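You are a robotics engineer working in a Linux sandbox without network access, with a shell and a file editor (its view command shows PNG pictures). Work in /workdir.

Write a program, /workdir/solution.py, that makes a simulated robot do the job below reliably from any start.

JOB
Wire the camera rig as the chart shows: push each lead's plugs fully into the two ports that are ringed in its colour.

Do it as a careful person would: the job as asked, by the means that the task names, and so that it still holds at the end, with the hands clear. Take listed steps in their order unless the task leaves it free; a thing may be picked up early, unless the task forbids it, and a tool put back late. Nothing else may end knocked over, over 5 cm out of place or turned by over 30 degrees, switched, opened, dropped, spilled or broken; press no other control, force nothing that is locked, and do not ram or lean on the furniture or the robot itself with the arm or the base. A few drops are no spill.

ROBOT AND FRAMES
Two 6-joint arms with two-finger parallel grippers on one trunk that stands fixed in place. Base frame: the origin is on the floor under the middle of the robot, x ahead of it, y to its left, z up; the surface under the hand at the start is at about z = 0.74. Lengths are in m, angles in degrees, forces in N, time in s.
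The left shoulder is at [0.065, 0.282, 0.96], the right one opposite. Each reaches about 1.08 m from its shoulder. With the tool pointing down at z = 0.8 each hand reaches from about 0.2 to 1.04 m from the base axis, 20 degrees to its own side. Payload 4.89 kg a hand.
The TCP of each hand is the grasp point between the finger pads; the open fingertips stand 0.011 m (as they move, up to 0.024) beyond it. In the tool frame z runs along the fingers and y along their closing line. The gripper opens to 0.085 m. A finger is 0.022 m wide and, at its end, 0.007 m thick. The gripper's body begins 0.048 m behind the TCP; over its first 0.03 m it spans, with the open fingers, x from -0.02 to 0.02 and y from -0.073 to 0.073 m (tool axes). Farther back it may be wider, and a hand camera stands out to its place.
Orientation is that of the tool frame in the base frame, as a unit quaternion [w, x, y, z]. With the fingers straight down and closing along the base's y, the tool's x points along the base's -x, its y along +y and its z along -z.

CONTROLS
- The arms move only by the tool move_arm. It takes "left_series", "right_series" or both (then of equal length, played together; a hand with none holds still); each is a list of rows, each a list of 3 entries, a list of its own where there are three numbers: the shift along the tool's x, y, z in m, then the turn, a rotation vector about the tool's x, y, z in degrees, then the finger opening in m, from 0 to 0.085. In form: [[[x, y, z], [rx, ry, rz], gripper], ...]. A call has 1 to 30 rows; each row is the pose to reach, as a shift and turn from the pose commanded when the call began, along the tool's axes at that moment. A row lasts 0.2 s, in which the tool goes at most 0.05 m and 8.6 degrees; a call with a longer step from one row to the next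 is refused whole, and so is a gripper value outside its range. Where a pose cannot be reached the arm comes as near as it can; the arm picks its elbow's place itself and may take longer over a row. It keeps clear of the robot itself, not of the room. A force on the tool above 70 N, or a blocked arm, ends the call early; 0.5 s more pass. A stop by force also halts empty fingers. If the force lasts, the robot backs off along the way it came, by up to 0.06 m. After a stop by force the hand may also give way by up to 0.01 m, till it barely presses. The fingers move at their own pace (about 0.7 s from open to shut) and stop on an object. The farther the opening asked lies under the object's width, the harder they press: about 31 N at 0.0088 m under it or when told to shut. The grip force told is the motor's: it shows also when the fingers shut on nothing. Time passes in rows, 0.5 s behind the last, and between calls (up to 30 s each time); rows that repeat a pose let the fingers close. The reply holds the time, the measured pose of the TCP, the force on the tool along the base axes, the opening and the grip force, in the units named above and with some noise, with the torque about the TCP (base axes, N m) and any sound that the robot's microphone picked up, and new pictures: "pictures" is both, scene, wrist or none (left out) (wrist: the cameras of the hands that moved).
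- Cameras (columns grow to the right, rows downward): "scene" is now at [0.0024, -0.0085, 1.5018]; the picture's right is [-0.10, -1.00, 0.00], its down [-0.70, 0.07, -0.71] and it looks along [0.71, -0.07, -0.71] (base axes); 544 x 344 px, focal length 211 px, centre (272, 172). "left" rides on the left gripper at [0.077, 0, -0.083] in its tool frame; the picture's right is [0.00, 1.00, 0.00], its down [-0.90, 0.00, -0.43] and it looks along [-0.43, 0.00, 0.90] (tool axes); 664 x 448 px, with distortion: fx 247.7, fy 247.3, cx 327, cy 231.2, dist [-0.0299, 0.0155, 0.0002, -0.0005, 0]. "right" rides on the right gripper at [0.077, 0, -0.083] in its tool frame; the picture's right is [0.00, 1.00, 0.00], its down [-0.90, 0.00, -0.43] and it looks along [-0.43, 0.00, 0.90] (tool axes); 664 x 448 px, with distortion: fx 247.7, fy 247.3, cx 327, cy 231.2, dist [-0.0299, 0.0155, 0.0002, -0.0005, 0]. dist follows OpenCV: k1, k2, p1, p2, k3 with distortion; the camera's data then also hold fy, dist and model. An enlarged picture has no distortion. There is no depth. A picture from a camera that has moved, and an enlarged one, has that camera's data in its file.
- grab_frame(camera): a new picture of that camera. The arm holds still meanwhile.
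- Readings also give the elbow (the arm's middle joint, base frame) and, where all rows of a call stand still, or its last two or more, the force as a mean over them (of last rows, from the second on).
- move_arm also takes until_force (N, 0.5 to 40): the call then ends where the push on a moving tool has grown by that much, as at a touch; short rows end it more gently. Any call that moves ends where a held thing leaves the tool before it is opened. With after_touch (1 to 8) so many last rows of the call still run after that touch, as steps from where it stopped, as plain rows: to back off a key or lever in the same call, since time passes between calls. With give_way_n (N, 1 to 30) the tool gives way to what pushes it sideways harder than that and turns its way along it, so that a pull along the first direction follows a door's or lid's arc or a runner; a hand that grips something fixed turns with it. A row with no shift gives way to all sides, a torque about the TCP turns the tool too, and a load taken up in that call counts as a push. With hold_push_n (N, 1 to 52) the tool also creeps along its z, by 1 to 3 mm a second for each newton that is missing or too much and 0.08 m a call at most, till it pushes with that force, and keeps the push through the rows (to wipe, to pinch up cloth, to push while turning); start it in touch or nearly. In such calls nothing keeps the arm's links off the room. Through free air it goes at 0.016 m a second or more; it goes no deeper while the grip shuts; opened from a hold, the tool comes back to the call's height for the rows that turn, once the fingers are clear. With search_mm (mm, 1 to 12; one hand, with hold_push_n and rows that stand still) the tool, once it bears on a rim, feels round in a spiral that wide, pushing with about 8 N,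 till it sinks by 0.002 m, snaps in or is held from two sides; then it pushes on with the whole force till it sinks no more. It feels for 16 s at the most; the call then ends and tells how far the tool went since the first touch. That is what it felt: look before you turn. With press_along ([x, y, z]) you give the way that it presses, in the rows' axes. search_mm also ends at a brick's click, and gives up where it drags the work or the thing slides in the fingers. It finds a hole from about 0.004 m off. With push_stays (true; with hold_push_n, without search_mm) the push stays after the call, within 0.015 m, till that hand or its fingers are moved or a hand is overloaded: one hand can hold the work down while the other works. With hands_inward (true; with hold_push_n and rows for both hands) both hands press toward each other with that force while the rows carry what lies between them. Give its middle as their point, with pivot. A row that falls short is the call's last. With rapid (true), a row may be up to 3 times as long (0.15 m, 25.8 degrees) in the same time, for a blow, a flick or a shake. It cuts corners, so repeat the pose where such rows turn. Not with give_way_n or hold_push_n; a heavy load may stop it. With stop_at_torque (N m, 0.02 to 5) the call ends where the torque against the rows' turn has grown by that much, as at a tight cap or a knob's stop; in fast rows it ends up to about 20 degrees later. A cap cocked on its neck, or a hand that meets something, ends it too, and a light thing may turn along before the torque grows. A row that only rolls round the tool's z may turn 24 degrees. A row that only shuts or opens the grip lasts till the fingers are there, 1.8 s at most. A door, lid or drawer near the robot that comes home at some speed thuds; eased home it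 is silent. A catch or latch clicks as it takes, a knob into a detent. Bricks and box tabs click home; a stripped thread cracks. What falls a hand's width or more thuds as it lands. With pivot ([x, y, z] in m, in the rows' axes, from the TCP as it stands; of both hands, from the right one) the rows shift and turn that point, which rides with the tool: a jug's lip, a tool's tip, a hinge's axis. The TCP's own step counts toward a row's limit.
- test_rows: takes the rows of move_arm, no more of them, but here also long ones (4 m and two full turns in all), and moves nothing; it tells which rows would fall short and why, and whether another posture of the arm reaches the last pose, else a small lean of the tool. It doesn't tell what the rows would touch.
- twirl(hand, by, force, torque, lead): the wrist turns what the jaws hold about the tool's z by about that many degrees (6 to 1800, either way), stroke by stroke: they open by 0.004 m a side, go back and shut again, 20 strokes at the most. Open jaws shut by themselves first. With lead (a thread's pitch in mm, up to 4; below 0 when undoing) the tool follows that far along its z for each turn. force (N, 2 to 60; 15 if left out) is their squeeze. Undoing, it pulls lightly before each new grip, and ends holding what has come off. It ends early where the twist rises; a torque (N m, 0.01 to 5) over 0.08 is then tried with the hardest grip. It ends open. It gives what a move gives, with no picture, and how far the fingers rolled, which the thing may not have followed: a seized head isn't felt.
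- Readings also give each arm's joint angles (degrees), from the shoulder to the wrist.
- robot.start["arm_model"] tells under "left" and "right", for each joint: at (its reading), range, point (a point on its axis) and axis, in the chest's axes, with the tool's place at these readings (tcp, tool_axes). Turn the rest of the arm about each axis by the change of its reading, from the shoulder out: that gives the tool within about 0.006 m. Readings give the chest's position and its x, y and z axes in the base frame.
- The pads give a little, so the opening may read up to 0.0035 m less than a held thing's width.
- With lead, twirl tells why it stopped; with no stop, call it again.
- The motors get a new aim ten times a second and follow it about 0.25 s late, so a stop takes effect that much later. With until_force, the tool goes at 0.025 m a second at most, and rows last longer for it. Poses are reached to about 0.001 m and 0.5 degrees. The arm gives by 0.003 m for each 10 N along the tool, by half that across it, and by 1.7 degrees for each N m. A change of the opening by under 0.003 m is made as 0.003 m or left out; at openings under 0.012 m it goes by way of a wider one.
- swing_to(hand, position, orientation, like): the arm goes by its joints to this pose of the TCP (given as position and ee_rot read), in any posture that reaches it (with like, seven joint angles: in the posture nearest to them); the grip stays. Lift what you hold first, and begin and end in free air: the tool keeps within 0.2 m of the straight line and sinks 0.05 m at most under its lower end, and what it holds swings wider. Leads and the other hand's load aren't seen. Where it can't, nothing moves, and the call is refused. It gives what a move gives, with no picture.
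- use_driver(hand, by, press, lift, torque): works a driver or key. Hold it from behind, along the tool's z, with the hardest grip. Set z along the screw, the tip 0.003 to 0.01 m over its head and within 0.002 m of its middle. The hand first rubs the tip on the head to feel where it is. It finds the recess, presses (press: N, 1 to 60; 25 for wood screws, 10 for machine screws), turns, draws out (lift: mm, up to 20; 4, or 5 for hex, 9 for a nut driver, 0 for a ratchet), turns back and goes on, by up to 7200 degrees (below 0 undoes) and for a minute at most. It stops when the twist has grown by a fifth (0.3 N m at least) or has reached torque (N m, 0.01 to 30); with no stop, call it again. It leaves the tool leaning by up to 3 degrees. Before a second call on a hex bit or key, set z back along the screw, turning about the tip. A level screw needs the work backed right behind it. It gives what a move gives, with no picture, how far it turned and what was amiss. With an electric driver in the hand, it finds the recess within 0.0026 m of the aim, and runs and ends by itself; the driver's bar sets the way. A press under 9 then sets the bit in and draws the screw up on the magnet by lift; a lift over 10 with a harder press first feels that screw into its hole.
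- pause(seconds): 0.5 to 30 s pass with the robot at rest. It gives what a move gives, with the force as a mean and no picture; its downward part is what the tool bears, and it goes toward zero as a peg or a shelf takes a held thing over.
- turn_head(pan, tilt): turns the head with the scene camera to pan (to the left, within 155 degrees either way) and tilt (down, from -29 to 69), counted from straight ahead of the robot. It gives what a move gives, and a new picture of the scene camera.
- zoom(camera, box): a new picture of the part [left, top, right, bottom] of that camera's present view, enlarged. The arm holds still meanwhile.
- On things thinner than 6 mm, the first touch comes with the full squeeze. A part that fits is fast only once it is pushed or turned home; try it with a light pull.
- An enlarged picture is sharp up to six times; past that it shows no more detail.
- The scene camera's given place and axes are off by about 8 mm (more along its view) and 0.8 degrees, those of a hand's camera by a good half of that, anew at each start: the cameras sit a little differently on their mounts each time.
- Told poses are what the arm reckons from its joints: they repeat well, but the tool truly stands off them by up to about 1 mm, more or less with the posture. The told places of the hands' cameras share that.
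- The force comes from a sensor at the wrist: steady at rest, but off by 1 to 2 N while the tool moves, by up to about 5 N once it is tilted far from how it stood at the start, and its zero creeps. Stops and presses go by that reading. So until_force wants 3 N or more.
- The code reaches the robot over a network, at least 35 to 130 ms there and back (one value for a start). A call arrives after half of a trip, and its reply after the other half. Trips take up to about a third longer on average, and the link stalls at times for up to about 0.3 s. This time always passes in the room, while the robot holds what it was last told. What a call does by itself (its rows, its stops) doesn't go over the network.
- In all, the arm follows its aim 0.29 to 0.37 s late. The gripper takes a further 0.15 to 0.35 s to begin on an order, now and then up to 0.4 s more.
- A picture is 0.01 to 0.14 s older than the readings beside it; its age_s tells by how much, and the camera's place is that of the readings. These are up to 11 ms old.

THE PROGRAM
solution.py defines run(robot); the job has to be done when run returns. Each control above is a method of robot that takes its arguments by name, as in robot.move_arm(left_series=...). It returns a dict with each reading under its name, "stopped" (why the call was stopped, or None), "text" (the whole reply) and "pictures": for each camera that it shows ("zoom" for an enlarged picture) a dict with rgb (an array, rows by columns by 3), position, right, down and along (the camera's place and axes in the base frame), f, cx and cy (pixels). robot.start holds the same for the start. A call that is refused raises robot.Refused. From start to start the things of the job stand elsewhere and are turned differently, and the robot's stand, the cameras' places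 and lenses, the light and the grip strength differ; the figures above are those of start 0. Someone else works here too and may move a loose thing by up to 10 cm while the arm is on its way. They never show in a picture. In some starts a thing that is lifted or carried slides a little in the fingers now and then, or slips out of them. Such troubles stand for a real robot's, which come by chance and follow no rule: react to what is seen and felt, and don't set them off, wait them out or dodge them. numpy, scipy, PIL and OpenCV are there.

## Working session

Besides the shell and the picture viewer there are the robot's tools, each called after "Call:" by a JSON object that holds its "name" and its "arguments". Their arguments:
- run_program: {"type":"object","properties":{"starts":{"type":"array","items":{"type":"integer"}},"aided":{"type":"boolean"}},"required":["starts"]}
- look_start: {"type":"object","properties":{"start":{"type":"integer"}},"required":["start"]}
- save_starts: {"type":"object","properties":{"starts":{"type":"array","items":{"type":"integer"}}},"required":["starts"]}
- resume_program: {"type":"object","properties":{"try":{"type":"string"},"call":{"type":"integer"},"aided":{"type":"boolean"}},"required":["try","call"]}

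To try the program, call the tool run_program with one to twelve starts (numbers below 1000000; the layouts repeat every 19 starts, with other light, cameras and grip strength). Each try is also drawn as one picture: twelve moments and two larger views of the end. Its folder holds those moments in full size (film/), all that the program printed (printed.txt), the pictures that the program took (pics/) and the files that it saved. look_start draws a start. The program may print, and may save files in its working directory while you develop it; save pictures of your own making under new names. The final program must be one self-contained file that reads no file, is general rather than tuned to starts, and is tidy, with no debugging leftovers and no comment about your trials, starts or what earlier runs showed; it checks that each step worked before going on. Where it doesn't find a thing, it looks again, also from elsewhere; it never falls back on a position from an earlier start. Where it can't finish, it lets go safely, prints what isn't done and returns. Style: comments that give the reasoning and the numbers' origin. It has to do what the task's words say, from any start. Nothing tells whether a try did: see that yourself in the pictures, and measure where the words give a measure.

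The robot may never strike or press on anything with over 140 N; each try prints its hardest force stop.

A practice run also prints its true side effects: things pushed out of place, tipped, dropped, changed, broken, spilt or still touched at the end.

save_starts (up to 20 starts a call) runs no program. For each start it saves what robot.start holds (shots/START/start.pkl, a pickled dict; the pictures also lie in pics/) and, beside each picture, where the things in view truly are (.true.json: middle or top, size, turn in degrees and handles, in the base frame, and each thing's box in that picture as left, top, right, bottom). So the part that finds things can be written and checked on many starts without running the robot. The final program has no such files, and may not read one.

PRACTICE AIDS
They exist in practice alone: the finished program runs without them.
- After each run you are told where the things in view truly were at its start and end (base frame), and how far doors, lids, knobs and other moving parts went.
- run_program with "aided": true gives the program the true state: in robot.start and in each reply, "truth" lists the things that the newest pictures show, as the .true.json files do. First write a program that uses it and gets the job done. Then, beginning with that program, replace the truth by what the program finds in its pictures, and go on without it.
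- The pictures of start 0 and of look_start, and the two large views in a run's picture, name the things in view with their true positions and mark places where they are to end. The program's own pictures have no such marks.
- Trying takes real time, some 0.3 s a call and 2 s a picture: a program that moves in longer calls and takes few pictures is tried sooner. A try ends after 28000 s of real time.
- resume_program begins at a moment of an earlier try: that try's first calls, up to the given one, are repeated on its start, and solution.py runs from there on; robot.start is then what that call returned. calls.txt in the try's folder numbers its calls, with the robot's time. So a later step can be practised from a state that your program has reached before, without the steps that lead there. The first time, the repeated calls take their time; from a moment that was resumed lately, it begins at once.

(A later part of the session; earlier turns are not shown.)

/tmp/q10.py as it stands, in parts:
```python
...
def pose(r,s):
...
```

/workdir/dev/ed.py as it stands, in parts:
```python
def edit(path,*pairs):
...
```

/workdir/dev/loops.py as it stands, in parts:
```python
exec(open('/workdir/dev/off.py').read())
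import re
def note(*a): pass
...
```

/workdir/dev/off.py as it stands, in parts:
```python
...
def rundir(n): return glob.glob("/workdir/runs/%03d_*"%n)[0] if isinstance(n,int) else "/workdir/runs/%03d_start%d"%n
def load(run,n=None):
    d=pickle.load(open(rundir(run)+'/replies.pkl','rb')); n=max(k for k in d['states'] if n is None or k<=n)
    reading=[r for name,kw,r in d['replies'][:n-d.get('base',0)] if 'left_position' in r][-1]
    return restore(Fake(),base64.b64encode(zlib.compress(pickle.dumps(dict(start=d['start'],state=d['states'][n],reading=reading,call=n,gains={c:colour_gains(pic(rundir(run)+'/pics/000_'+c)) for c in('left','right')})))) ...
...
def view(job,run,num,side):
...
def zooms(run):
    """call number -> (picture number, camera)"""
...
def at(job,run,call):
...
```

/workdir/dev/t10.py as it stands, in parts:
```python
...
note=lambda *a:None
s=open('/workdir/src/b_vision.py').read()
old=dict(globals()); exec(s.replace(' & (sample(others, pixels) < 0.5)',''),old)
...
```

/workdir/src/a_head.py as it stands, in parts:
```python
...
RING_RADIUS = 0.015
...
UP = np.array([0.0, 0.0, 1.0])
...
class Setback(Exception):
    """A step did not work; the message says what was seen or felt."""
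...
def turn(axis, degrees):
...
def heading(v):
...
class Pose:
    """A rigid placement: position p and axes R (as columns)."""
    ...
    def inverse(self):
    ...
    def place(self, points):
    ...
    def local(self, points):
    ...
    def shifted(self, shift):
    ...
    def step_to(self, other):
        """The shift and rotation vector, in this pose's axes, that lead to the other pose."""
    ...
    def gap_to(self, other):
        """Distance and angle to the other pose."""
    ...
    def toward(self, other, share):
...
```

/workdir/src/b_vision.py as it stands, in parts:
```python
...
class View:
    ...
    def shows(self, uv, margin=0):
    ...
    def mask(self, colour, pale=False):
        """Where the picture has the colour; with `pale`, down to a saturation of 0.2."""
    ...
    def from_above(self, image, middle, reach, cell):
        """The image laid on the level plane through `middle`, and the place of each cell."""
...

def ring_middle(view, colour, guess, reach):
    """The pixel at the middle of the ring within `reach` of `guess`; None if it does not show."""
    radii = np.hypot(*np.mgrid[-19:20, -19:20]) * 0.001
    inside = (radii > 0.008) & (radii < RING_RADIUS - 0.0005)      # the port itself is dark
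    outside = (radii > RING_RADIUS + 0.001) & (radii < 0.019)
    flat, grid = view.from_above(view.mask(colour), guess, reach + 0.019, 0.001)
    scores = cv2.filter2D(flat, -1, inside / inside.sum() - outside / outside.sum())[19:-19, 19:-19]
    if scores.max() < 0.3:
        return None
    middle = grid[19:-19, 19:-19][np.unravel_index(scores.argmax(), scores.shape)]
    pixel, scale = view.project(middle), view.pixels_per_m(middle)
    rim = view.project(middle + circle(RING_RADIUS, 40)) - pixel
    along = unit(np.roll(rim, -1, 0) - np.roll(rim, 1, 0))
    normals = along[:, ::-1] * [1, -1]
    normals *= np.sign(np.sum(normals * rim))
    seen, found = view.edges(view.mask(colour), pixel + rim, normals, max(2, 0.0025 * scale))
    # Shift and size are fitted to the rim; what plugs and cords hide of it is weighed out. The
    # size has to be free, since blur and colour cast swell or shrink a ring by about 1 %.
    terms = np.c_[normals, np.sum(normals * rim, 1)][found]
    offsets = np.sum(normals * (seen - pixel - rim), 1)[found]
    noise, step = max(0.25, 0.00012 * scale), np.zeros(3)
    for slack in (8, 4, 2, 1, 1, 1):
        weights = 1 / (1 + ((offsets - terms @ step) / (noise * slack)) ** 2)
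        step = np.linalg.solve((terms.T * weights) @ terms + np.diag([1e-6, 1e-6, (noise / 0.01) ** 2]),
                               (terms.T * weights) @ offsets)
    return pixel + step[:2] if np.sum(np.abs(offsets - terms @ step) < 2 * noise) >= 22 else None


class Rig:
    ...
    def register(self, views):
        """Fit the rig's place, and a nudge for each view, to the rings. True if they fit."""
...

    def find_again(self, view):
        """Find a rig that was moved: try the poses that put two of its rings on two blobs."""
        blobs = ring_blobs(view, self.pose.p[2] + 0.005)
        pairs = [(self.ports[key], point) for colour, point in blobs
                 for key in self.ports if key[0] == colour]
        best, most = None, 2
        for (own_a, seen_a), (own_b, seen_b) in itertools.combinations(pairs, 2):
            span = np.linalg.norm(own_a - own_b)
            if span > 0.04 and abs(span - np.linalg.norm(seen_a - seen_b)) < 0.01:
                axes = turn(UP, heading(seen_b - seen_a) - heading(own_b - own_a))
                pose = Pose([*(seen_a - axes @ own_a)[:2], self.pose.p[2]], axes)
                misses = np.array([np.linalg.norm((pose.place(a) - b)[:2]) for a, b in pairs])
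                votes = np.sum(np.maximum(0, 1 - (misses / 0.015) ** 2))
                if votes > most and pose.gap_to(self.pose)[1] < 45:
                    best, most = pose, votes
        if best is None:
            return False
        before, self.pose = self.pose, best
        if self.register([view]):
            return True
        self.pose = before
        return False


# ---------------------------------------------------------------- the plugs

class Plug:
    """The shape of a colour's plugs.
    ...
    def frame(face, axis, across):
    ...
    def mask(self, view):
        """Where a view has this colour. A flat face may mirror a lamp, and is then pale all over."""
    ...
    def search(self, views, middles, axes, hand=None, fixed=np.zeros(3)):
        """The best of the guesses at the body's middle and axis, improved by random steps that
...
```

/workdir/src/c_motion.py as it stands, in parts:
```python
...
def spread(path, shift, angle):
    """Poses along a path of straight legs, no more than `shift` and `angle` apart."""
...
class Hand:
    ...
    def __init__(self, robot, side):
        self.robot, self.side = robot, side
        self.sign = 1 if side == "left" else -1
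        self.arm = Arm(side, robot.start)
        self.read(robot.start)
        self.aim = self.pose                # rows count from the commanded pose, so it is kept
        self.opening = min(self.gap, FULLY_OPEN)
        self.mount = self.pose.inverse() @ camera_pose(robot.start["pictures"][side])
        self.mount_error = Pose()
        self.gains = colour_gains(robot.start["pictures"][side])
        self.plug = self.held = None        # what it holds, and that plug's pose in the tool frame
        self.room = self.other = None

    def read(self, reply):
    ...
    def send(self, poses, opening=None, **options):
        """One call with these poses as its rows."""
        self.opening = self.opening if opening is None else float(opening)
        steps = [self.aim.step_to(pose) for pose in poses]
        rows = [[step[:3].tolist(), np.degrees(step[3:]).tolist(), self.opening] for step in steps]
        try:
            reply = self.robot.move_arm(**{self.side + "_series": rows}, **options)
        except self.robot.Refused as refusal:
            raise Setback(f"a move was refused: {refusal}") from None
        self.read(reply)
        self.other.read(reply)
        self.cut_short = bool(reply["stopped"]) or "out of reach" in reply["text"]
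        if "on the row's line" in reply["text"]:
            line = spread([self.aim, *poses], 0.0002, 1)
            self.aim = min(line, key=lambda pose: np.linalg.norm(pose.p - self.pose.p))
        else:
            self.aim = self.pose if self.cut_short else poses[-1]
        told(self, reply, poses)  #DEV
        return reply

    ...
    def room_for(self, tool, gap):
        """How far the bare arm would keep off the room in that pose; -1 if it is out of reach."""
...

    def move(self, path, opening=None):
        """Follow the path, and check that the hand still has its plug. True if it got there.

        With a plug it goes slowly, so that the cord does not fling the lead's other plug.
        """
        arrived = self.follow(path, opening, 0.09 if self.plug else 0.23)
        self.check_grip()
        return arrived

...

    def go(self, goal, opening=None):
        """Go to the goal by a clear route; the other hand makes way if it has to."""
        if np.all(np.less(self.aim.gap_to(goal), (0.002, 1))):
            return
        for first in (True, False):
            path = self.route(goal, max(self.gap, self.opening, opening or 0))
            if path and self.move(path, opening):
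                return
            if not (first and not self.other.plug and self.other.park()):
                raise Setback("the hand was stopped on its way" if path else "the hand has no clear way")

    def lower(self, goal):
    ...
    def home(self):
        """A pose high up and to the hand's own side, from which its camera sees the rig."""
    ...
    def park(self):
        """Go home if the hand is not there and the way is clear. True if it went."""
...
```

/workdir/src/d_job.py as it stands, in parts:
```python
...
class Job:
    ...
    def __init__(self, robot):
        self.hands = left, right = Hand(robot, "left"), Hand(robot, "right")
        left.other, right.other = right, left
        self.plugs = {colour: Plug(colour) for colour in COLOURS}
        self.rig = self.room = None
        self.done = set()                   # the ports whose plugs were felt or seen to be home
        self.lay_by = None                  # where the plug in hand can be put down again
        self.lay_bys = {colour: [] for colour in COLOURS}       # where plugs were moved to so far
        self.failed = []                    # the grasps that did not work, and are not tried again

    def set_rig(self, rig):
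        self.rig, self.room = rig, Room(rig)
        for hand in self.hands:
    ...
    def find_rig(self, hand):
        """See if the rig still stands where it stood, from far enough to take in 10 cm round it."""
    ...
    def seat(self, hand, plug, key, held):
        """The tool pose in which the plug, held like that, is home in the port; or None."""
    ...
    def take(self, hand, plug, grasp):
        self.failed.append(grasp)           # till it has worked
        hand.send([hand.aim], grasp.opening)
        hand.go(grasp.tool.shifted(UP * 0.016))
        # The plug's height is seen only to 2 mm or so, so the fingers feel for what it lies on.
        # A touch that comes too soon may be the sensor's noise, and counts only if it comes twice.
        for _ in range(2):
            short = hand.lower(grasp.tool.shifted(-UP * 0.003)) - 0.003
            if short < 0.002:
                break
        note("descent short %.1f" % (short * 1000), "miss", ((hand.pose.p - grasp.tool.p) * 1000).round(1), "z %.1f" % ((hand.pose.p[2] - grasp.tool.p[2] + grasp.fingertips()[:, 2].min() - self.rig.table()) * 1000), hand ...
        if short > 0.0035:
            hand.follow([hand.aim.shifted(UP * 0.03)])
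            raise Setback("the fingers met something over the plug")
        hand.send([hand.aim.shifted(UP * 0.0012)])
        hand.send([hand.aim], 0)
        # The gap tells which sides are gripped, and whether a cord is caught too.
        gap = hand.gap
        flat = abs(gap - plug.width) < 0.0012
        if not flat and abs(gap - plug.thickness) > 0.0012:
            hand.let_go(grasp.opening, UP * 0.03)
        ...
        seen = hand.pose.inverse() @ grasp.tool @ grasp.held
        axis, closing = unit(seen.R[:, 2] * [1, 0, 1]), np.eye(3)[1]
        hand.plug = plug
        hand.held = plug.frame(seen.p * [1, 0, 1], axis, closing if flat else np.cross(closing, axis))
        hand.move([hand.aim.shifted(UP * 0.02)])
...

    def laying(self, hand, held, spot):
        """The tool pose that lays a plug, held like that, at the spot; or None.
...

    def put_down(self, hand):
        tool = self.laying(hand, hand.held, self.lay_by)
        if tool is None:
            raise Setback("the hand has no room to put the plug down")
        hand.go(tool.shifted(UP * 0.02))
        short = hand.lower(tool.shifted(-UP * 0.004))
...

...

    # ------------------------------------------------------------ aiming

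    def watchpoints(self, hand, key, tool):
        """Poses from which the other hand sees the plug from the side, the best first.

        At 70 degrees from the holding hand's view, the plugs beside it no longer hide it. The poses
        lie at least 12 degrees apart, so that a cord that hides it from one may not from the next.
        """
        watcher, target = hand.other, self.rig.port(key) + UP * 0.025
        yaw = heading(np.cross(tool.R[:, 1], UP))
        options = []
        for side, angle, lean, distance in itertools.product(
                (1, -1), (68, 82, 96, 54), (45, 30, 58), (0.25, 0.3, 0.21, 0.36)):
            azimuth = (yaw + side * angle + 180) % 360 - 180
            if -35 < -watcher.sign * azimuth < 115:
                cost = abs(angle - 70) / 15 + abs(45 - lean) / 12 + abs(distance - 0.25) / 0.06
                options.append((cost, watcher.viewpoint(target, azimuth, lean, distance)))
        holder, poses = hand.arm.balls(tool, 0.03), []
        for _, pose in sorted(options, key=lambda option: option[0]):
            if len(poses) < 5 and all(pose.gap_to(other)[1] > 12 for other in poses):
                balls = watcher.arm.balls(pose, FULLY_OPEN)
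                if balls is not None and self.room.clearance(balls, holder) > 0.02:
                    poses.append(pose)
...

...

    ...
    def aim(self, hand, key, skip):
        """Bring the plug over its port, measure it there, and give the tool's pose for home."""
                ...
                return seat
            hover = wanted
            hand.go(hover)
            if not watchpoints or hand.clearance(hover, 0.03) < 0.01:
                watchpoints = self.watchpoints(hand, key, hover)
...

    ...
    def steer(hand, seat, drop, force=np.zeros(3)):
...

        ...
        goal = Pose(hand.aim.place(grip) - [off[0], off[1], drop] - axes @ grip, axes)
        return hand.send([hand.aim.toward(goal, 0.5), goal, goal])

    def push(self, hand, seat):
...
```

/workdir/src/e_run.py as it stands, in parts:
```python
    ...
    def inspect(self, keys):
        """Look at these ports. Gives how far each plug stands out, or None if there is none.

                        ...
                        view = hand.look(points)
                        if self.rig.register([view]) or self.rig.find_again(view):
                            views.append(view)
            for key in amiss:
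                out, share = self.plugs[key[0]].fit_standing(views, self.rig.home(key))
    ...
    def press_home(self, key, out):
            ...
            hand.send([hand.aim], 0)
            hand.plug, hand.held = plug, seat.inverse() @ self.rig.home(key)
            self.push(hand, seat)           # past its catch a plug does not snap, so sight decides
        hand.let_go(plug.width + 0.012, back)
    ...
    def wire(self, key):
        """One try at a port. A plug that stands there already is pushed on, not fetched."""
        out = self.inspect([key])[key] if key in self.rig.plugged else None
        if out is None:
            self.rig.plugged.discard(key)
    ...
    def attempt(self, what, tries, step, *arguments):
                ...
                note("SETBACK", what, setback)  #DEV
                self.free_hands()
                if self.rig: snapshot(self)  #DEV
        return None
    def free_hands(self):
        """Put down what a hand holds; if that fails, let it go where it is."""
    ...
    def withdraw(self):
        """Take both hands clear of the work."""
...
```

View /workdir/dev/m1.png

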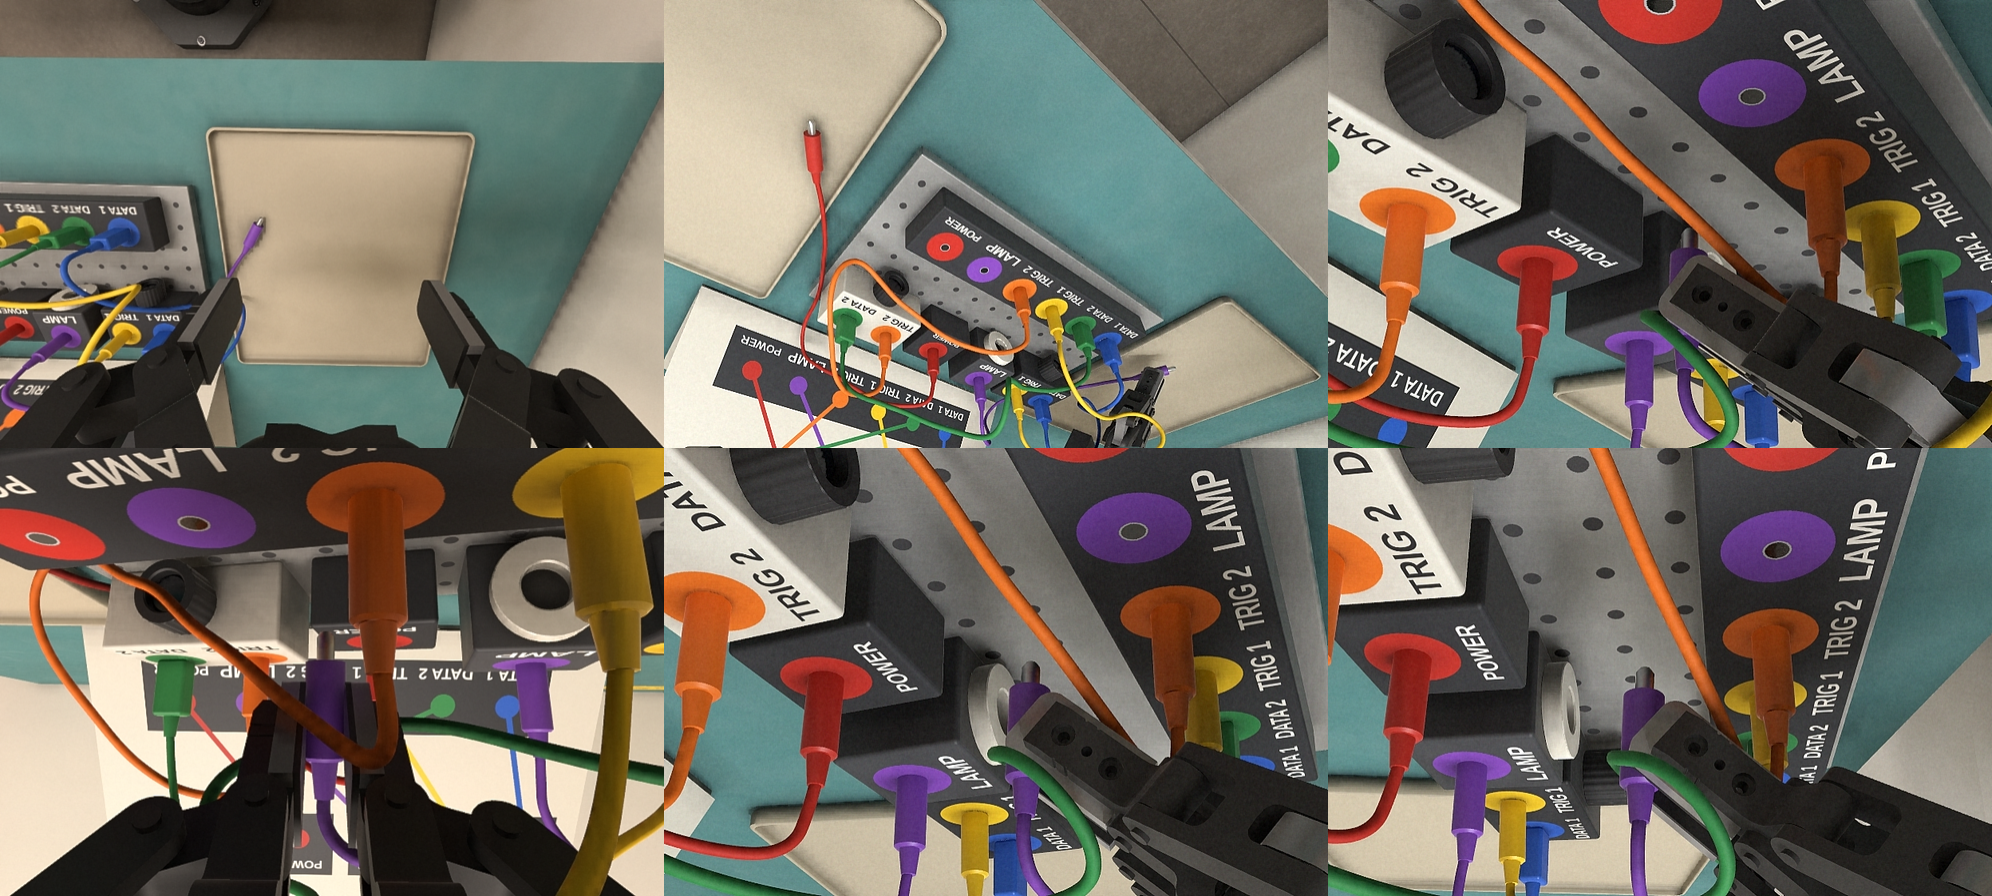

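```bash
cd /workdir && python3 - <<'E'
import json
d=json.load(open('shots/1000/pics/000_scene.true.json')) if __import__('os').path.exists('shots/1000/pics/000_scene.true.json') else None
print(json.dumps(d)[:2500] if d else __import__('glob').glob('shots/1000/*')+__import__('glob').glob('shots/1000/*/*'))
E
cat > /tmp/p1.py <<'E'
import re,glob,numpy as np,collections
rows=collections.defaultdict(list)
for f in sorted(glob.glob('/workdir/runs/02[123]_*/log.txt')):
    last=None
    for l in open(f):
        m=re.search(r'lying2 (\w+) mid .* rig \[ *(-?\d+)\. +(-?\d+)\.\] tail (-?\d+)',l)
        if m: last=(m[1],int(m[2]),int(m[3]),int(m[4]))
        m=re.search(r"DONE \('(\w+)', '(\w+)'\)",l)
        if m and last and last[0]==m[1]: rows[m[2],m[1]].append(last[1:])
for k,v in sorted(rows.items()):
    v=np.array(v); print(k,len(v),'x',np.percentile(v[:,0],[0,25,50,75,100]),'y',np.percentile(v[:,1],[0,25,50,75,100]),'tail',np.percentile(v[:,2],[0,25,50,75,100]))
E
python3 /tmp/p1.py
```

```text
{"time_s": 0.0, "things": [{"name": "blue lead", "centre": [0.759, 0.515, 0.746], "corners": [[0.662, 0.532, 0.75], [0.664, 0.492, 0.75], [0.839, 0.504, 0.746], [0.838, 0.532, 0.746]], "top_z": 0.75, "box": [167, 160, 188, 186]}, {"name": "blue plug", "centre": [0.641, 0.531, 0.75], "size": [0.016, 0.012, 0.047], "yaw": -88.0, "tilt": 90, "foot_top_z": [0.744, 0.756], "box": [162, 186, 168, 194]}, {"name": "blue plug", "centre": [0.642, 0.491, 0.75], "size": [0.016, 0.012, 0.047], "yaw": -88.0, "tilt": 90, "foot_top_z": [0.744, 0.756], "box": [171, 186, 177, 195]}, {"name": "yellow lead", "centre": [0.762, 0.433, 0.746], "corners": [[0.666, 0.45, 0.75], [0.667, 0.41, 0.75], [0.845, 0.425, 0.746], [0.844, 0.453, 0.746]], "top_z": 0.75, "box": [186, 160, 204, 186]}, {"name": "yellow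 plug", "centre": [0.642, 0.449, 0.75], "size": [0.012, 0.012, 0.052], "yaw": -88.0, "tilt": 90, "foot_top_z": [0.744, 0.756]}, {"name": "yellow plug", "centre": [0.643, 0.409, 0.75], "size": [0.012, 0.012, 0.052], "yaw": -88.0, "tilt": 90, "foot_top_z": [0.744, 0.756]}, {"name": "purple lead", "centre": [0.765, 0.351, 0.746], "corners": [[0.669, 0.368, 0.75], [0.67, 0.328, 0.75], [0.849, 0.343, 0.746], [0.847, 0.371, 0.746]], "top_z": 0.75, "box": [204, 160, 220, 187]}, {"name": "purple plug", "centre": [0.647, 0.367, 0.75], "size": [0.012, 0.012, 0.048], "yaw": -88.0, "tilt": 90, "foot_top_z": [0.744, 0.756]}, {"name": "purple plug", "centre": [0.648, 0.327, 0.75], "size": [0.012, 0.012, 0.048], "yaw": -88.0, "tilt": 90, "foot_top_z": [0.744, 0.756]}, {"name": "red lead", "centre": [0.759, -0.143, 0.746], "corners": [[0.663, -0.129, 0.75], [0.665, -0.169, 0.75], [0.84, -0.153, 0.746], [0.841, -0.122, 0.746]], "top_z": 0.75, "box": [312, 166, 327, 194]}, {"name": "red plug", "centre": [0.641, -0.13, 0.75], "size": [0.012, 0.012, 0.048], "yaw": -87.0, "tilt": 90, "foot_top_z": [0.744, 0.756]}, {"name": "red plug", "centre": [0.643, -0.17, 0.75], "size": [0.012, 0.012, 0.048], "yaw": -87.0, "tilt": 90, "foot_top_z": [0.744, 0.756]}, {"name": "orange lead", "centre": [0.764, -0.225, 0.746], "corners": [[0.667, -0.211, 0.75], [0.67, -0.251, 0.75], [0.848, -0.232, 0.746], [0.846, -0.204, 0.746]], "top_z": 0.75, "box": [329, 166, 346, 195]}, {"name": "orange plug", "centre": [0.643, -0.212, 0.75], "size": [0.012, 0.012, 0.052], "yaw": -87.0, "tilt": 90, "foot_top_z": [0.744, 0.756]}, {"name": "orange plug", "centre": [0.646, -0.252, 0.75], "size": [0.012, 0.012, 0.052], "yaw": -87.0, "
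('device', 'blue') 34 x [-126.    -99.75  -60.    -51.75  -16.  ] y [360. 382. 388. 402. 420.] tail [-21.  -1.   1.   3.   7.]
('device', 'green') 34 x [-100.   -85.   -70.5  -46.     0. ] y [-409. -397. -389. -383. -118.] tail [-23.    -1.     0.     2.75  24.  ]
('device', 'orange') 34 x [-104.    -85.25  -64.5   -42.25   27.  ] y [-327.   -315.75 -307.   -304.5  -172.  ] tail [-66.    -1.75   0.     2.     4.  ]
('device', 'purple') 34 x [-113.   -89.5  -56.   -47.   -21. ] y [137.   218.   224.5  238.75 256.  ] tail [-17.    -0.75   1.     3.    20.  ]
('device', 'red') 33 x [-110.  -88.  -63.  -40.  -17.] y [-245. -233. -225. -223. -105.] tail [-27.  -1.   0.   2.   4.]
('device', 'yellow') 34 x [-119.    -99.    -56.5   -51.25   85.  ] y [114. 301. 306. 320. 338.] tail [ -3.  -1.   1.   3. 109.]
('hub', 'blue') 33 x [-120.  -40.  -28.  -13.   49.] y [157. 325. 331. 340. 358.] tail [-56. -35. -31. -25.  15.]
('hub', 'green') 34 x [-94. -41. -27.  11.  44.] y [-368.   -341.75 -327.5  -304.5  -152.  ] tail [-39.    23.25  31.5   40.75  83.  ]
('hub', 'orange') 34 x [-111.  -42.    4.   13.   25.] y [-301.   -294.   -289.5  -272.25 -100.  ] tail [-17.    24.25  33.    36.    40.  ]
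('hub', 'purple') 33 x [-127.  -14.    0.    7.   24.] y [-58. 220. 229. 237. 281.] tail [-45. -35. -30. -27.  37.]
('hub', 'red') 33 x [-112.  -39.   -1.    9.   28.] y [-243. -233. -226. -201. -157.] tail [ 1. 25. 30. 34. 76.]
('hub', 'yellow') 33 x [-100.    6.   16.   21.   31.] y [-19. 277. 292. 296. 312.] tail [-43. -39. -37. -33.  44.]
```

```bash
cd /workdir && grep -n "other arm" runs/02[0-3]_*/log.txt | cut -d: -f1 | sort | uniq -c; grep -n -m3 -B8 "other arm" runs/023_start2020/log.txt | cut -c1-260; python3 dev/calls.py 023_start2020 255 268 300; grep -h "call " runs/02[23]_*/log.txt | sed -E 's/^ *[0-9.]+ #[0-9]+ +call (left|right) [0-9]+ //; s/ F \[.*//; s/[0-9.]+/N/g' | sort | uniq -c | sort -rn | head -30
```

```text
255 359.7 left 8 [0.6101, 0.4079, 0.8205] FL [-0.9, -3.2, 1.6] FR [0.0, -1.3, 0.1] gap 0.0393 
256 zoom left
257 361.5 left 1 [0.6101, 0.408, 0.8206] FL [-0.9, -3.2, 1.3] FR [-0.2, -1.2, 0.1] gap 0.0191 
258 362.8 left 3 [0.576, 0.4331, 0.7892] FL [-0.4, -4.1, 1.8] FR [-0.1, -1.3, 0.4] gap 0.0191 
259 364.6 left 5 [0.5762, 0.4331, 0.7703] FL [-0.7, -3.3, 1.1] FR [-0.1, -1.4, 0.4] gap 0.0191 
260 365.6 left 1 [0.5761, 0.433, 0.7714] FL [-0.7, -3.5, 1.0] FR [-0.1, -1.2, 0.0] gap 0.0191 
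261 367.1 left 1 [0.5762, 0.433, 0.7714] FL [-1.0, -3.7, 1.3] FR [-0.2, -1.7, 0.0] gap 0.0119 
262 368.6 left 4 [0.5763, 0.4331, 0.792] FL [-0.6, -3.6, 0.4] FR [-0.2, -1.5, 0.3] gap 0.0119 
263 zoom right
264 373.0 left 17 [0.5997, 0.2269, 0.8383] FL [-1.0, 3.7, 0.0] FR [-0.1, -1.6, 0.3] gap 0.0119 
265 375.8 right 10 [0.4491, 0.2332, 0.9399] FL [-0.8, 3.5, 0.4] FR [-1.5, -2.1, 0.3] gap 0.0851 
266 zoom right
267 zoom left
268 377.8 left 4 [0.601, 0.2281, 0.8236] FL [-0.5, 4.1, 0.5] FR [-1.4, -2.1, -0.1] gap 0.0119 
    287  ['heard: snap']
    174 stopped in row N (right hand): the force on the tool changed by as muc []
    118 stopped in row N (left hand): the force on the tool changed by as much []
     34  ['left hand out of reach, approached as far as the arm can: row N (row N: the arm would meet']
      1  ['heard: pop']
```

```bash
cd /workdir && grep -c "out of reach" runs/0[12]*_*/log.txt | grep -v ":0"; grep -n -m2 -B10 "out of reach" runs/023_start2020/log.txt | cut -c1-260; python3 dev/calls.py 023_start2020 269 274 400; python3 dev/calls.py 023_start2020 288 301 400
```

```text
runs/011_start11/log.txt:1
runs/012_start1/log.txt:1
runs/012_start2/log.txt:1
runs/012_start3/log.txt:1
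runs/012_start8/log.txt:8
runs/012_start9/log.txt:1
runs/014_start25/log.txt:1
runs/019_start25/log.txt:20
runs/022_start2007/log.txt:15
runs/023_start2020/log.txt:19
144- 351.8 #249    call left 6 stopped in row 6 (left hand): the force on the tool changed by as much [] F [0.2 0.2 1.2] gap 0.0119
145- 351.8 #249 put down short 5.7
146- 356.8 #254 lying blue left mid [0.5634 0.4405 0.7585] rig [-40. 339.] tail -35 pitch -5 roll 84 share 1.00
147- 356.8 #254 ready grasp tilt 50 back 20.0 spare 4.9 depth 0.00
148- 359.7 #256 lying2 blue mid [0.5643 0.4412 0.7537] rig [-39. 340.] tail -35 pitch -7 roll 83 share 0.95
149- 359.7 #256 ready grasp tilt 50 back 20.0 spare 4.9 depth 0.00
150- 364.6 #259 descent short -3.2 miss [ 0.3  0.1 -3.2] z 4.9 [-0.7 -3.3  1.1]
151- 368.6 #263 register [10] 10 rig mm/deg [-0.02  0.22  0.06] nudges [-0.  -0.4  0.3 -0.2 -0.1 -0.1]
152- 375.8 #267 register [3, 5] 8 rig mm/deg [ 0.58 -0.38 -0.02] nudges [-1.8  0.7 -0.1 -0.3 -0.7 -0.1  0.5  1.2  1.5 -0.4  0.5  0.2]
153- 375.8 #267 sight ('blue', 'hub') share 0.92 moved in hand [ 0.6  0.3 -0.4] [-3.  0. -0.] y -0.6 spare 4.0
154: 379.0 #269    call left 3  ['left hand out of reach, approached as far as the arm can: row 2 (row 2: the arm would meet'] F [-0.5  4.1  1. ] gap 0.0119
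155- 379.0 #269   push left 13.5 off [-0.62  0.18] F [0. 0. 0.] turn 0.37 
156: 380.1 #270    call left 3  ['left hand out of reach, approached as far as the arm can: row 2 (row 2: the arm would meet'] F [-0.3  3.9  0.5] gap 0.0119
269 379.0 left 3 [0.6009, 0.228, 0.8236] FL [-0.5, 4.1, 1.0] FR [-1.2, -1.9, 0.0] gap 0.0119 ['left hand out of reach, approached as far as the arm can: row 2 (row 2: the arm would meet the other arm; short by 0.003 m and 0.0 degrees)']
270 380.1 left 3 [0.6009, 0.228, 0.8236] FL [-0.3, 3.9, 0.5] FR [-1.3, -1.8, 0.2] gap 0.0119 ['left hand out of reach, approached as far as the arm can: row 2 (row 2: the arm would meet the other arm; short by 0.004 m and 0.0 degrees)']
271 381.2 left 3 [0.6009, 0.228, 0.8236] FL [-0.3, 3.9, 0.7] FR [-1.3, -1.9, 0.1] gap 0.0119 ['left hand out of reach, approached as far as the arm can: row 2 (row 2: the arm would meet the other arm; short by 0.004 m and 0.0 degrees)']
272 382.4 left 3 [0.6009, 0.228, 0.8236] FL [-0.3, 3.9, 0.5] FR [-1.5, -1.8, 0.3] gap 0.0119 ['left hand out of reach, approached as far as the arm can: row 2 (row 2: the arm would meet the other arm; short by 0.004 m and 0.0 degrees)']
273 383.5 left 3 [0.6009, 0.228, 0.8236] FL [-0.3, 3.7, 0.8] FR [-1.5, -1.8, 0.3] gap 0.0119 ['left hand out of reach, approached as far as the arm can: row 2 (row 2: the arm would meet the other arm; short by 0.004 m and 0.0 degrees)']
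274 384.6 left 3 [0.6009, 0.228, 0.8236] FL [-0.2, 3.9, 0.5] FR [-1.4, -1.8, 0.1] gap 0.0119 ['left hand out of reach, approached as far as the arm can: row 2 (row 2: the arm would meet the other arm; short by 0.004 m and 0.0 degrees)']
288 400.7 left 3 [0.6009, 0.228, 0.8236] FL [-0.6, 4.0, 0.6] FR [-1.3, -2.0, 0.1] gap 0.0119 
289 402.2 left 4 [0.6011, 0.228, 0.8446] FL [-0.6, 3.3, 0.1] FR [-1.7, -1.9, 0.3] gap 0.0119 
290 403.6 left 3 [0.6019, 0.2278, 0.8367] FL [-0.5, 3.6, 0.0] FR [-1.3, -1.9, 0.4] gap 0.0119 
291 405.2 right 4 [0.4927, 0.1999, 0.9181] FL [-0.5, 3.7, 0.3] FR [-1.1, -2.0, -0.1] gap 0.0851 
292 zoom right
293 zoom left
294 407.2 left 4 [0.6007, 0.2279, 0.8234] FL [-0.5, 3.3, 0.2] FR [-1.0, -1.7, 0.4] gap 0.0119 
295 408.6 left 3 [0.602, 0.2277, 0.8205] FL [-0.7, 3.5, 0.3] FR [-1.0, -2.0, 0.2] gap 0.0119 
296 409.9 left 3 [0.6011, 0.2278, 0.8175] FL [-1.2, 3.5, 4.7] FR [-0.9, -1.7, 0.1] gap 0.0119 
297 411.2 left 3 [0.6007, 0.2281, 0.8157] FL [-2.3, 3.3, 10.1] FR [-1.1, -1.9, 0.2] gap 0.0119 
298 412.6 left 3 [0.6008, 0.2282, 0.8109] FL [-1.2, 3.5, 9.1] FR [-0.6, -1.8, 0.1] gap 0.0119 ['heard: snap']
299 413.9 left 3 [0.6007, 0.2282, 0.8109] FL [-0.5, 3.8, 0.7] FR [-1.0, -2.2, 0.1] gap 0.0119 
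300 415.2 left 1 [0.6007, 0.2282, 0.8109] FL [-0.2, 3.9, 0.4] FR [-0.9, -1.8, 0.2] gap 0.0238 
301 416.6 left 3 [0.602, 0.2617, 0.8477] FL [-0.6, 3.1, 0.2] FR [-0.8, -1.8, 0.1] gap 0.0238 
```

```bash
cd /workdir && cp -r src src_bak_023 && cat dev/ed.py && cat > /tmp/e1.py <<'E'
exec(open('/workdir/dev/ed.py').read())
s=open('/workdir/src/b_vision.py').read()
old_find=s[s.index("    def find_again(self, view):"):s.index("\n\n# ---------------------------------------------------------------- the plugs")]
edit('b_vision.py',
'''def ring_middle(view, colour, guess, reach):
    """The pixel at the middle of the ring within `reach` of `guess`; None if it does not show."""
    radii = np.hypot(*np.mgrid[-19:20, -19:20]) * 0.001
    inside = (radii > 0.008) & (radii < RING_RADIUS - 0.0005)      # the port itself is dark
    outside = (radii > RING_RADIUS + 0.001) & (radii < 0.019)
    flat, grid = view.from_above(view.mask(colour), guess, reach + 0.019, 0.001)
    scores = cv2.filter2D(flat, -1, inside / inside.sum() - outside / outside.sum())[19:-19, 19:-19]
    if scores.max() < 0.3:
        return None
    middle = grid[19:-19, 19:-19][np.unravel_index(scores.argmax(), scores.shape)]
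''','''def ring_likeness(view, colour, guess, reach):
    """How much each place within `reach` of `guess` looks like a ring's middle, and those places."""
    radii = np.hypot(*np.mgrid[-19:20, -19:20]) * 0.001
    inside = (radii > 0.008) & (radii < RING_RADIUS - 0.0005)      # the port itself is dark
    outside = (radii > RING_RADIUS + 0.001) & (radii < 0.019)
    flat, grid = view.from_above(view.mask(colour), guess, reach + 0.019, 0.001)
    scores = cv2.filter2D(flat, -1, inside / inside.sum() - outside / outside.sum())
    return scores[19:-19, 19:-19], grid[19:-19, 19:-19]


def ring_middle(view, colour, guess, reach):
    """The pixel at the middle of the ring within `reach` of `guess`; None if it does not show."""
    scores, grid = ring_likeness(view, colour, guess, reach)
    if scores.max() < 0.3:
        return None
    middle = grid[np.unravel_index(scores.argmax(), scores.shape)]
''',
old_find,
'''    def find(self, view):
        """Find the rig, though it be 0.15 m off and turned by 40 degrees. True if it shows.

        Each shift and turn is tried, for the one at which the most rings look like rings.
        """
        rings, before, most = self.rings(), self.pose, 0
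        likeness = [ring_likeness(view, key[0], ring, 0.3)[0] for key, ring in zip(self.ports, rings)]
        for angle in range(-40, 41):
            turned = Pose(before.p, turn(UP, angle) @ before.R)
            corners = np.round((turned.place(before.local(rings)) - rings + 0.15) * 1000).astype(int)
            total = sum(scores[i:i + 300, j:j + 300] for scores, (i, j, _) in zip(likeness, corners))
            if total.max() > most:
                cell = np.unravel_index(total.argmax(), total.shape)
                self.pose, most = turned.shifted([cell[0] / 1000 - 0.15, cell[1] / 1000 - 0.15, 0]), total.max()
        note("find %.1f" % most, (before.step_to(self.pose) * [1000, 1000, 0, 0, 0, 57.3])[[0, 1, 5]].round(1))  #DEV
        self.most = most  #DEV
        if most > 2.5 and self.register([view]):
            return True
        self.pose = before
        return False
''')
E
python3 /tmp/e1.py && cat > /tmp/t1.py <<'E'
exec(open('/workdir/dev/off.py').read())
import re
R=(23,2020); Z=zooms(R); job=load(R,357)
d=pickle.load(open(rundir(R)+'/replies.pkl','rb'))
for c in sorted(Z):
    if c>=370 and c<560:
        v=at(job,R,c); t=time.time(); print('call',c,Z[c][1],'f',round(v.f)); ok=job.rig.find(v); print('  ->',ok,job.rig.pose.p,heading(job.rig.pose.R[:,0]).round(1),'%.1fs'%(time.time()-t))
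E
python3 /tmp/t1.py 2>&1 | cut -c1-150 | sed -E 's/^ +0.0 #357//; s/nudges.*//' | paste -sd' ' | sed 's/call /\ncall /g' | head -60
```

```text
def edit(path,*pairs):
    s=open('/workdir/src/'+path).read()
    for a,b in zip(pairs[::2],pairs[1::2]):
        assert s.count(a)==1,(s.count(a),a)
        s=s.replace(a,b)
    open('/workdir/src/'+path,'w').write(s)

call 370 right f 443  find 8.8 [0. 0. 0.]  register [9] 9 rig mm/deg [-0.02  0.57 -0.  ]    -> True [0.5984 0.1014 0.7813] -0.9 0.6s 
call 374 right f 884  find 7.4 [-47.5 -33.7  13. ]  register [6] 6 rig mm/deg [ 0.01  0.12 -0.11]    -> True [0.5504 0.0686 0.7813] 12.0 0.6s 
call 375 left f 443  find 5.9 [ 0.8 -1.2  0. ]  register [3] 3 rig mm/deg [-0.3   0.43 -0.02]    -> True [0.551  0.0679 0.7813] 12.0 0.6s 
call 377 right f 963  find 7.0 [-0.8  1.2  0. ]  register [6] 6 rig mm/deg [ 0.43 -0.43  0.02]    -> True [0.5505 0.0686 0.7813] 12.0 0.6s 
call 378 left f 443  find 5.9 [-0.2 -1.   0. ]  register [3] 3 rig mm/deg [ 0.55  0.26 -0.02]    -> True [0.551  0.068  0.7813] 12.0 0.5s 
call 380 right f 794  find 6.3 [-0.8  1.2  0. ]  register [6] 6 rig mm/deg [ 0.35 -0.47  0.04]    -> True [0.5505 0.0686 0.7813] 12.0 0.6s 
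call 381 left f 443  find 5.9 [-0.2 -1.   0. ]  register [3] 3 rig mm/deg [ 0.66  0.26 -0.05]    -> True [0.551  0.068  0.7813] 12.0 0.5s 
call 389 left f 243  find 3.5 [0.2 1.  0. ]  register [3] 3 rig mm/deg [ 0.2  -0.6   0.09]    -> True [0.5514 0.0684 0.7813] 12.1 0.5s 
call 390 left f 1364  find 0.7 [ 1.7 -1.4  1. ]   -> False [0.5514 0.0684 0.7813] 12.1 0.5s 
call 391 left f 1351  find 0.3 [ 28.2 146.3  39. ]   -> False [0.5514 0.0684 0.7813] 12.1 0.6s 
call 393 left f 908  find 0.4 [ 14.5 149.3  23. ]   -> False [0.5514 0.0684 0.7813] 12.1 0.6s 
call 403 left f 243  find 3.5 [0. 0. 0.]  register [3] 3 rig mm/deg [ 0.01 -0.36  0.05]    -> True [0.5515 0.0681 0.7813] 12.1 0.6s 
call 404 left f 1470  find 1.4 [0. 0. 0.]   -> False [0.5515 0.0681 0.7813] 12.1 0.6s 
call 405 left f 1354  find 0.7 [ 5.  -5.2  3. ]   -> False [0.5515 0.0681 0.7813] 12.1 0.6s 
call 407 left f 958  find 1.2 [-3.3  3.8 -2. ]   -> False [0.5515 0.0681 0.7813] 12.1 0.5s 
call 409 left f 243  find 3.3 [-1.   0.2  0. ]  register [3] 3 rig mm/deg [ 0.86  0.15 -0.06]    -> True [0.5513 0.0684 0.7813] 12.1 0.5s 
call 410 left f 1390  find 1.0 [-16.3  14.7  -7. ]   -> False [0.5513 0.0684 0.7813] 12.1 0.5s 
call 411 left f 1286  find 0.3 [ 12.5 149.7  39. ]   -> False [0.5513 0.0684 0.7813] 12.1 0.5s 
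call 413 left f 990  find 0.1 [ 31.1 145.7  39. ]   -> False [0.5513 0.0684 0.7813] 12.1 0.5s 
call 420 right f 443  find 9.5 [0. 0. 0.]  register [11] 11 rig mm/deg [-0.44 -0.04 -0.06]    -> True [0.5508 0.0683 0.7813] 12.0 0.6s 
call 422 right f 283  find 9.2 [0. 0. 0.]  register [11] 11 rig mm/deg [-0.38  0.02  0.03]    -> True [0.5505 0.0682 0.7813] 12.0 0.5s 
call 424 right f 243  find 8.8 [0. 0. 0.]  register [10] 10 rig mm/deg [ 0.02  0.4  -0.01]    -> True [0.5504 0.0686 0.7813] 12.0 0.5s 
call 431 right f 243  find 4.8 [-0.2 -1.   0. ]  register [5] 5 rig mm/deg [0.39 0.75 0.  ]    -> True [0.5506 0.0684 0.7813] 12.0 0.5s 
call 432 right f 1423  find 1.2 [-1.4 -1.7  1. ]   -> False [0.5506 0.0684 0.7813] 12.0 0.5s 
call 433 right f 1237  find 2.0 [-0.2 -1.   0. ]   -> False [0.5506 0.0684 0.7813] 12.0 0.6s 
call 434 right f 1303  find 0.3 [  57.5 -128.8  -34. ]   -> False [0.5506 0.0684 0.7813] 12.0 0.5s 
call 436 right f 766  find 0.3 [  84.3 -127.3  -40. ]   -> False [0.5506 0.0684 0.7813] 12.0 0.6s 
call 443 left f 467  find 8.2 [0. 0. 0.]  register [9] 9 rig mm/deg [0.25 0.11 0.01]    -> True [0.5509 0.0686 0.7813] 12.0 0.5s 
call 445 left f 306  find 9.0 [-0.2 -1.   0. ]  register [11] 11 rig mm/deg [-0.03  0.34 -0.03]    -> True [0.5508 0.0679 0.7813] 12.0 0.6s 
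call 447 left f 243  find 7.8 [0.2 1.  0. ]  register [9] 8 rig mm/deg [ 0.39 -0.32  0.02]    -> True [0.5512 0.0687 0.7813] 12.0 0.6s 
call 454 right f 243  find 4.9 [-1.2 -0.8  0. ]  register [5] 5 rig mm/deg [ 0.6   0.54 -0.04]    -> True [0.5507 0.0683 0.7813] 12.0 0.6s 
call 455 right f 1441  find 1.2 [-1.   0.2  0. ]   -> False [0.5507 0.0683 0.7813] 12.0 0.5s 
call 457 right f 767  find 2.9 [ 1.  -0.2  0. ]  register [3] 3 rig mm/deg [-0.58  0.49  0.04]    -> True [0.551  0.0687 0.7813] 12.0 0.6s 
call 459 right f 243  find 4.9 [-0.2 -1.   0. ]  register [5] 5 rig mm/deg [-0.13  0.47 -0.04]    -> True [0.5508 0.0681 0.7813] 12.0 0.6s 
call 460 right f 1404  find 1.2 [-1.   0.2  0. ]   -> False [0.5508 0.0681 0.7813] 12.0 0.5s 
call 461 right f 1237  find 2.0 [0. 0. 0.]   -> False [0.5508 0.0681 0.7813] 12.0 0.5s 
call 462 right f 1311  find 0.3 [  53.5 -123.8  -31. ]   -> False [0.5508 0.0681 0.7813] 12.0 0.5s 
call 464 right f 773  find 0.3 [  80.9 -110.2  -40. ]   -> False [0.5508 0.0681 0.7813] 12.0 0.5s 
call 471 right f 243  find 4.8 [0. 0. 0.]  register [5] 5 rig mm/deg [0.08 0.17 0.01]    -> True [0.5508 0.0683 0.7813] 12.0 0.5s 
call 472 right f 1423  find 1.2 [-1.   0.2  0. ]   -> False [0.5508 0.0683 0.7813] 12.0 0.5s 
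call 473 right f 1237  find 2.0 [0. 0. 0.]   -> False [0.5508 0.0683 0.7813] 12.0 0.5s 
call 474 right f 1303  find 0.3 [  53.6 -122.8  -31. ]   -> False [0.5508 0.0683 0.7813] 12.0 0.5s 
call 476 right f 883  find 0.3 [  60.6 -133.5  -40. ]   -> False [0.5508 0.0683 0.7813] 12.0 0.5s 
call 488 right f 243  find 4.8 [0. 0. 0.]  register [5] 5 rig mm/deg [-0.03  0.08 -0.01]    -> True [0.5508 0.0684 0.7813] 12.0 0.5s 
call 489 right f 1404  find 1.2 [0. 0. 0.]   -> False [0.5508 0.0684 0.7813] 12.0 0.5s 
call 490 right f 1237  find 2.0 [0. 0. 0.]   -> False [0.5508 0.0684 0.7813] 12.0 0.5s 
call 491 right f 1159  find 0.3 [  27.3 -131.5  -40. ]   -> False [0.5508 0.0684 0.7813] 12.0 0.4s 
call 493 right f 801  find 0.3 [  37.2 -109.1  -40. ]   -> False [0.5508 0.0684 0.7813] 12.0 0.6s 
call 500 left f 467  find 8.2 [0. 0. 0.]  register [10] 10 rig mm/deg [ 0.17 -0.12  0.02]    -> True [0.551  0.0683 0.7813] 12.0 0.6s 
call 502 left f 305  find 9.0 [-0.2 -1.   0. ]  register [11] 11 rig mm/deg [-0.15  0.64  0.02]    -> True [0.5507 0.0679 0.7813] 12.0 0.6s 
call 504 left f 243  find 7.7 [0. 0. 0.]  register [8] 7 rig mm/deg [ 0.51  0.28 -0.02]    -> True [0.5511 0.0683 0.7813] 12.0 0.6s 
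call 511 left f 454  find 9.2 [-1.   0.2  0. ]  register [11] 11 rig mm/deg [ 0.48 -0.48  0.01]    -> True [0.5507 0.0679 0.7813] 12.0 0.5s 
call 513 left f 542  find 7.6 [0.2 1.  0. ]  register [7] 7 rig mm/deg [ 0.28 -0.4  -0.02]    -> True [0.5511 0.0686 0.7813] 12.0 0.6s 
call 516 right f 422  find 9.4 [-1.2 -0.8  0. ]  register [12] 12 rig mm/deg [0.05 0.46 0.03]    -> True [0.55   0.068  0.7813] 12.0 0.6s 
call 518 right f 497  find 8.6 [0. 0. 0.]  register [9] 9 rig mm/deg [0.33 0.1  0.  ]    -> True [0.5503 0.0682 0.7813] 12.0 0.5s 
call 521 left f 452  find 9.6 [-0.2 -1.   0. ]  register [11] 11 rig mm/deg [ 0.42  0.16 -0.01]    -> True [0.5507 0.0674 0.7813] 12.0 0.6s 
call 523 left f 615  find 5.6 [1.4 1.7 0. ]  register [6] 6 rig mm/deg [-0.35 -0.55 -0.01]    -> True [0.5515 0.0688 0.7813] 12.0 0.6s 
call 526 right f 416  find 8.6 [-1.2 -0.8  0. ]  register [10] 10 rig mm/deg [-0.56  0.13  0.05]    -> True [0.5499 0.0678 0.7813] 12.0 0.6s 
call 528 right f 551  find 7.4 [1.2 0.8 0. ]  register [7] 7 rig mm/deg [-0.32 -0.35 -0.03]    -> True [0.5506 0.0684 0.7813] 12.0 0.5s 
```

```bash
cd /workdir && cat > /tmp/e1.py <<'E'
exec(open('/workdir/dev/ed.py').read())
edit('c_motion.py',
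'''        self.cut_short = bool(reply["stopped"]) or "out of reach" in reply["text"]
''','''        self.stopped = bool(reply["stopped"])
        self.cut_short = self.stopped or "out of reach" in reply["text"]
''',
'''        self.room = self.other = None
''','''        self.trail = []                     # the way by which that plug came to the rig
        self.stopped = self.cut_short = False       # the last move: by a force, or for any reason
        self.room = self.other = None
''',
'''    def move(self, path, opening=None):
''','''    def move(self, path, opening=None, **options):
''',
'''0.09 if self.plug else 0.23)''','''0.09 if self.plug else 0.23, **options)''',
'''    def go(self, goal, opening=None):
''','''    def go(self, goal, opening=None, **options):
''',
'''            if path and self.move(path, opening):
                return
            if not (first and not self.other.plug and self.other.park()):
                raise Setback("the hand was stopped on its way" if path else "the hand has no clear way")
''','''            if path and self.move(path, opening, **options):
                return
            if path and self.stopped:
                raise Setback("something held the hand back on its way")
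            if not (first and not self.other.plug and self.other.park()):
                raise Setback("the hand has no clear way")
''')
edit('d_job.py',
'''            if self.rig.register([view]) or self.rig.find_again(view):
                return
        raise''','''            if self.rig.find(view):
                self.in_doubt = False
                return
        raise''',
'''        self.failed = []                    # the grasps that did not work, and are not tried again
''','''        self.failed = []                    # the grasps that did not work, and are not tried again
        self.snags = 0                      # how often a cord has held a hand back
        self.in_doubt = False               # whether a setback may have shifted the rig
''',
'''        hand.plug = plug
        hand.held = plug.frame(seen.p''','''        hand.plug, hand.trail = plug, []
        hand.held = plug.frame(seen.p''',
'''    def put_down(self, hand):
        tool = self.laying(hand, hand.held, self.lay_by)
''','''    def put_down(self, hand):
        if hand.trail:                      # going back the same way undoes what has caught
            hand.move(hand.trail[::-1])
        tool = self.laying(hand, hand.held, self.lay_by)
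''',
'''    # ------------------------------------------------------------ aiming

''','''    # ------------------------------------------------------------ aiming

    def carry(self, hand, hover):
        """Bring a plug near its port, past the leads that are finished.

        Their loops stand behind the hub, up to 0.12 m high, and a hand that is caught in one drags
        the rig, at 6 N. So the hand turns while it is over the table, to lean away from them, and
        then slides along 0.04 m in front of the ports, feeling for a cord. After a snag it goes
        over the loops instead.
        """
        end = hover.shifted(self.rig.pose.R @ [-0.04, 0, 0.11 if self.snags % 2 else 0.05])
        along = self.rig.pose.R[:, 1]
        line = spread([end.shifted(along * ((hand.aim.p - end.p) @ along)), end], 0.02, 1)
        start = next((pose for pose in line if hand.room_for(pose, hand.gap) > 0.02), end)
        hand.go(start)
        hand.trail = [start]
        self.snags += 1                     # till it is through
        hand.go(end, until_force=4.5)
        self.snags -= 1
        hand.trail.append(end)

''',
'''            hover = wanted
            hand.go(hover)
''','''            if not hand.trail and any(row == "hub" for _, row in self.rig.plugged):
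                self.carry(hand, wanted)
            hover = wanted
            hand.go(hover)
''',
'''        return hand.send([hand.aim.toward(goal, 0.5), goal, goal])
''','''        reply = hand.send([hand.aim.toward(goal, 0.5), goal, goal])
        if "the other arm" in reply["text"]:        # the watching hand is in the way
            hand.other.park()
        return reply
''')
edit('e_run.py',
'''if self.rig.register([view]) or self.rig.find_again(view):''','''if self.rig.find(view):''',
'''        out = self.inspect([key])[key] if key in self.rig.plugged else None
''','''        if self.in_doubt:
            self.withdraw()
            self.find_rig(self.hands[0])
        out = self.inspect([key])[key] if key in self.rig.plugged else None
''',
'''                self.free_hands()
                if self.rig: snap''','''                self.in_doubt = True
                self.free_hands()
                if self.rig: snap''',
'''            hand.plug, hand.held = plug, seat.inverse() @ self.rig.home(key)
''','''            hand.plug, hand.trail, hand.held = plug, [], seat.inverse() @ self.rig.home(key)
''')
E
python3 /tmp/e1.py && cat > /tmp/t1.py <<'E'
exec(open('/workdir/dev/off.py').read())
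import re
from multiprocessing import Pool
def note(*a): pass
def one(R):
    Z=zooms(R); log=open(rundir(R)+'/log.txt').read()
    calls=[int(c) for c in re.findall(r'#(\d+) register \[\d+\] ',log)]
    res=[]
    for c in calls:
        job=load(R,c); v=at(job,R,c); job.rig.register([v]); p=job.rig.pose
        dice=np.random.default_rng(c); v=at(job,R,c)
        job.rig.pose=Pose(p.p+[*dice.uniform(-.09,.09,2),0],turn(UP,dice.uniform(-25,25))@p.R)
        ok=job.rig.find(v); res.append((R[1],c,ok,job.rig.most,*p.gap_to(job.rig.pose)))
    return res
import types
sys.modules['replay']=types.ModuleType('replay'); sys.modules['replay'].one=one
with Pool(8) as P: r=np.array(sum(P.map(one,[(22,s) for s in range(2000,2012)]+[(23,s) for s in range(2012,2024) if s!=2020]),[]))
print(len(r),r[:,2].mean(),np.percentile(r[:,3],[0,1,10,50]),np.percentile(r[:,4],[50,99,100]),np.percentile(r[:,5],[50,99,100]))
print(r[(r[:,2]==0)|(r[:,4]>.002)])
E
nproc; OMP_NUM_THREADS=1 timeout 560 python3 /tmp/t1.py
```

```text
2
487 1.0 [4.7231 6.503  7.8982 9.1043] [0.     0.0002 0.0003] [0.0037 0.0446 0.114 ]
[]
```

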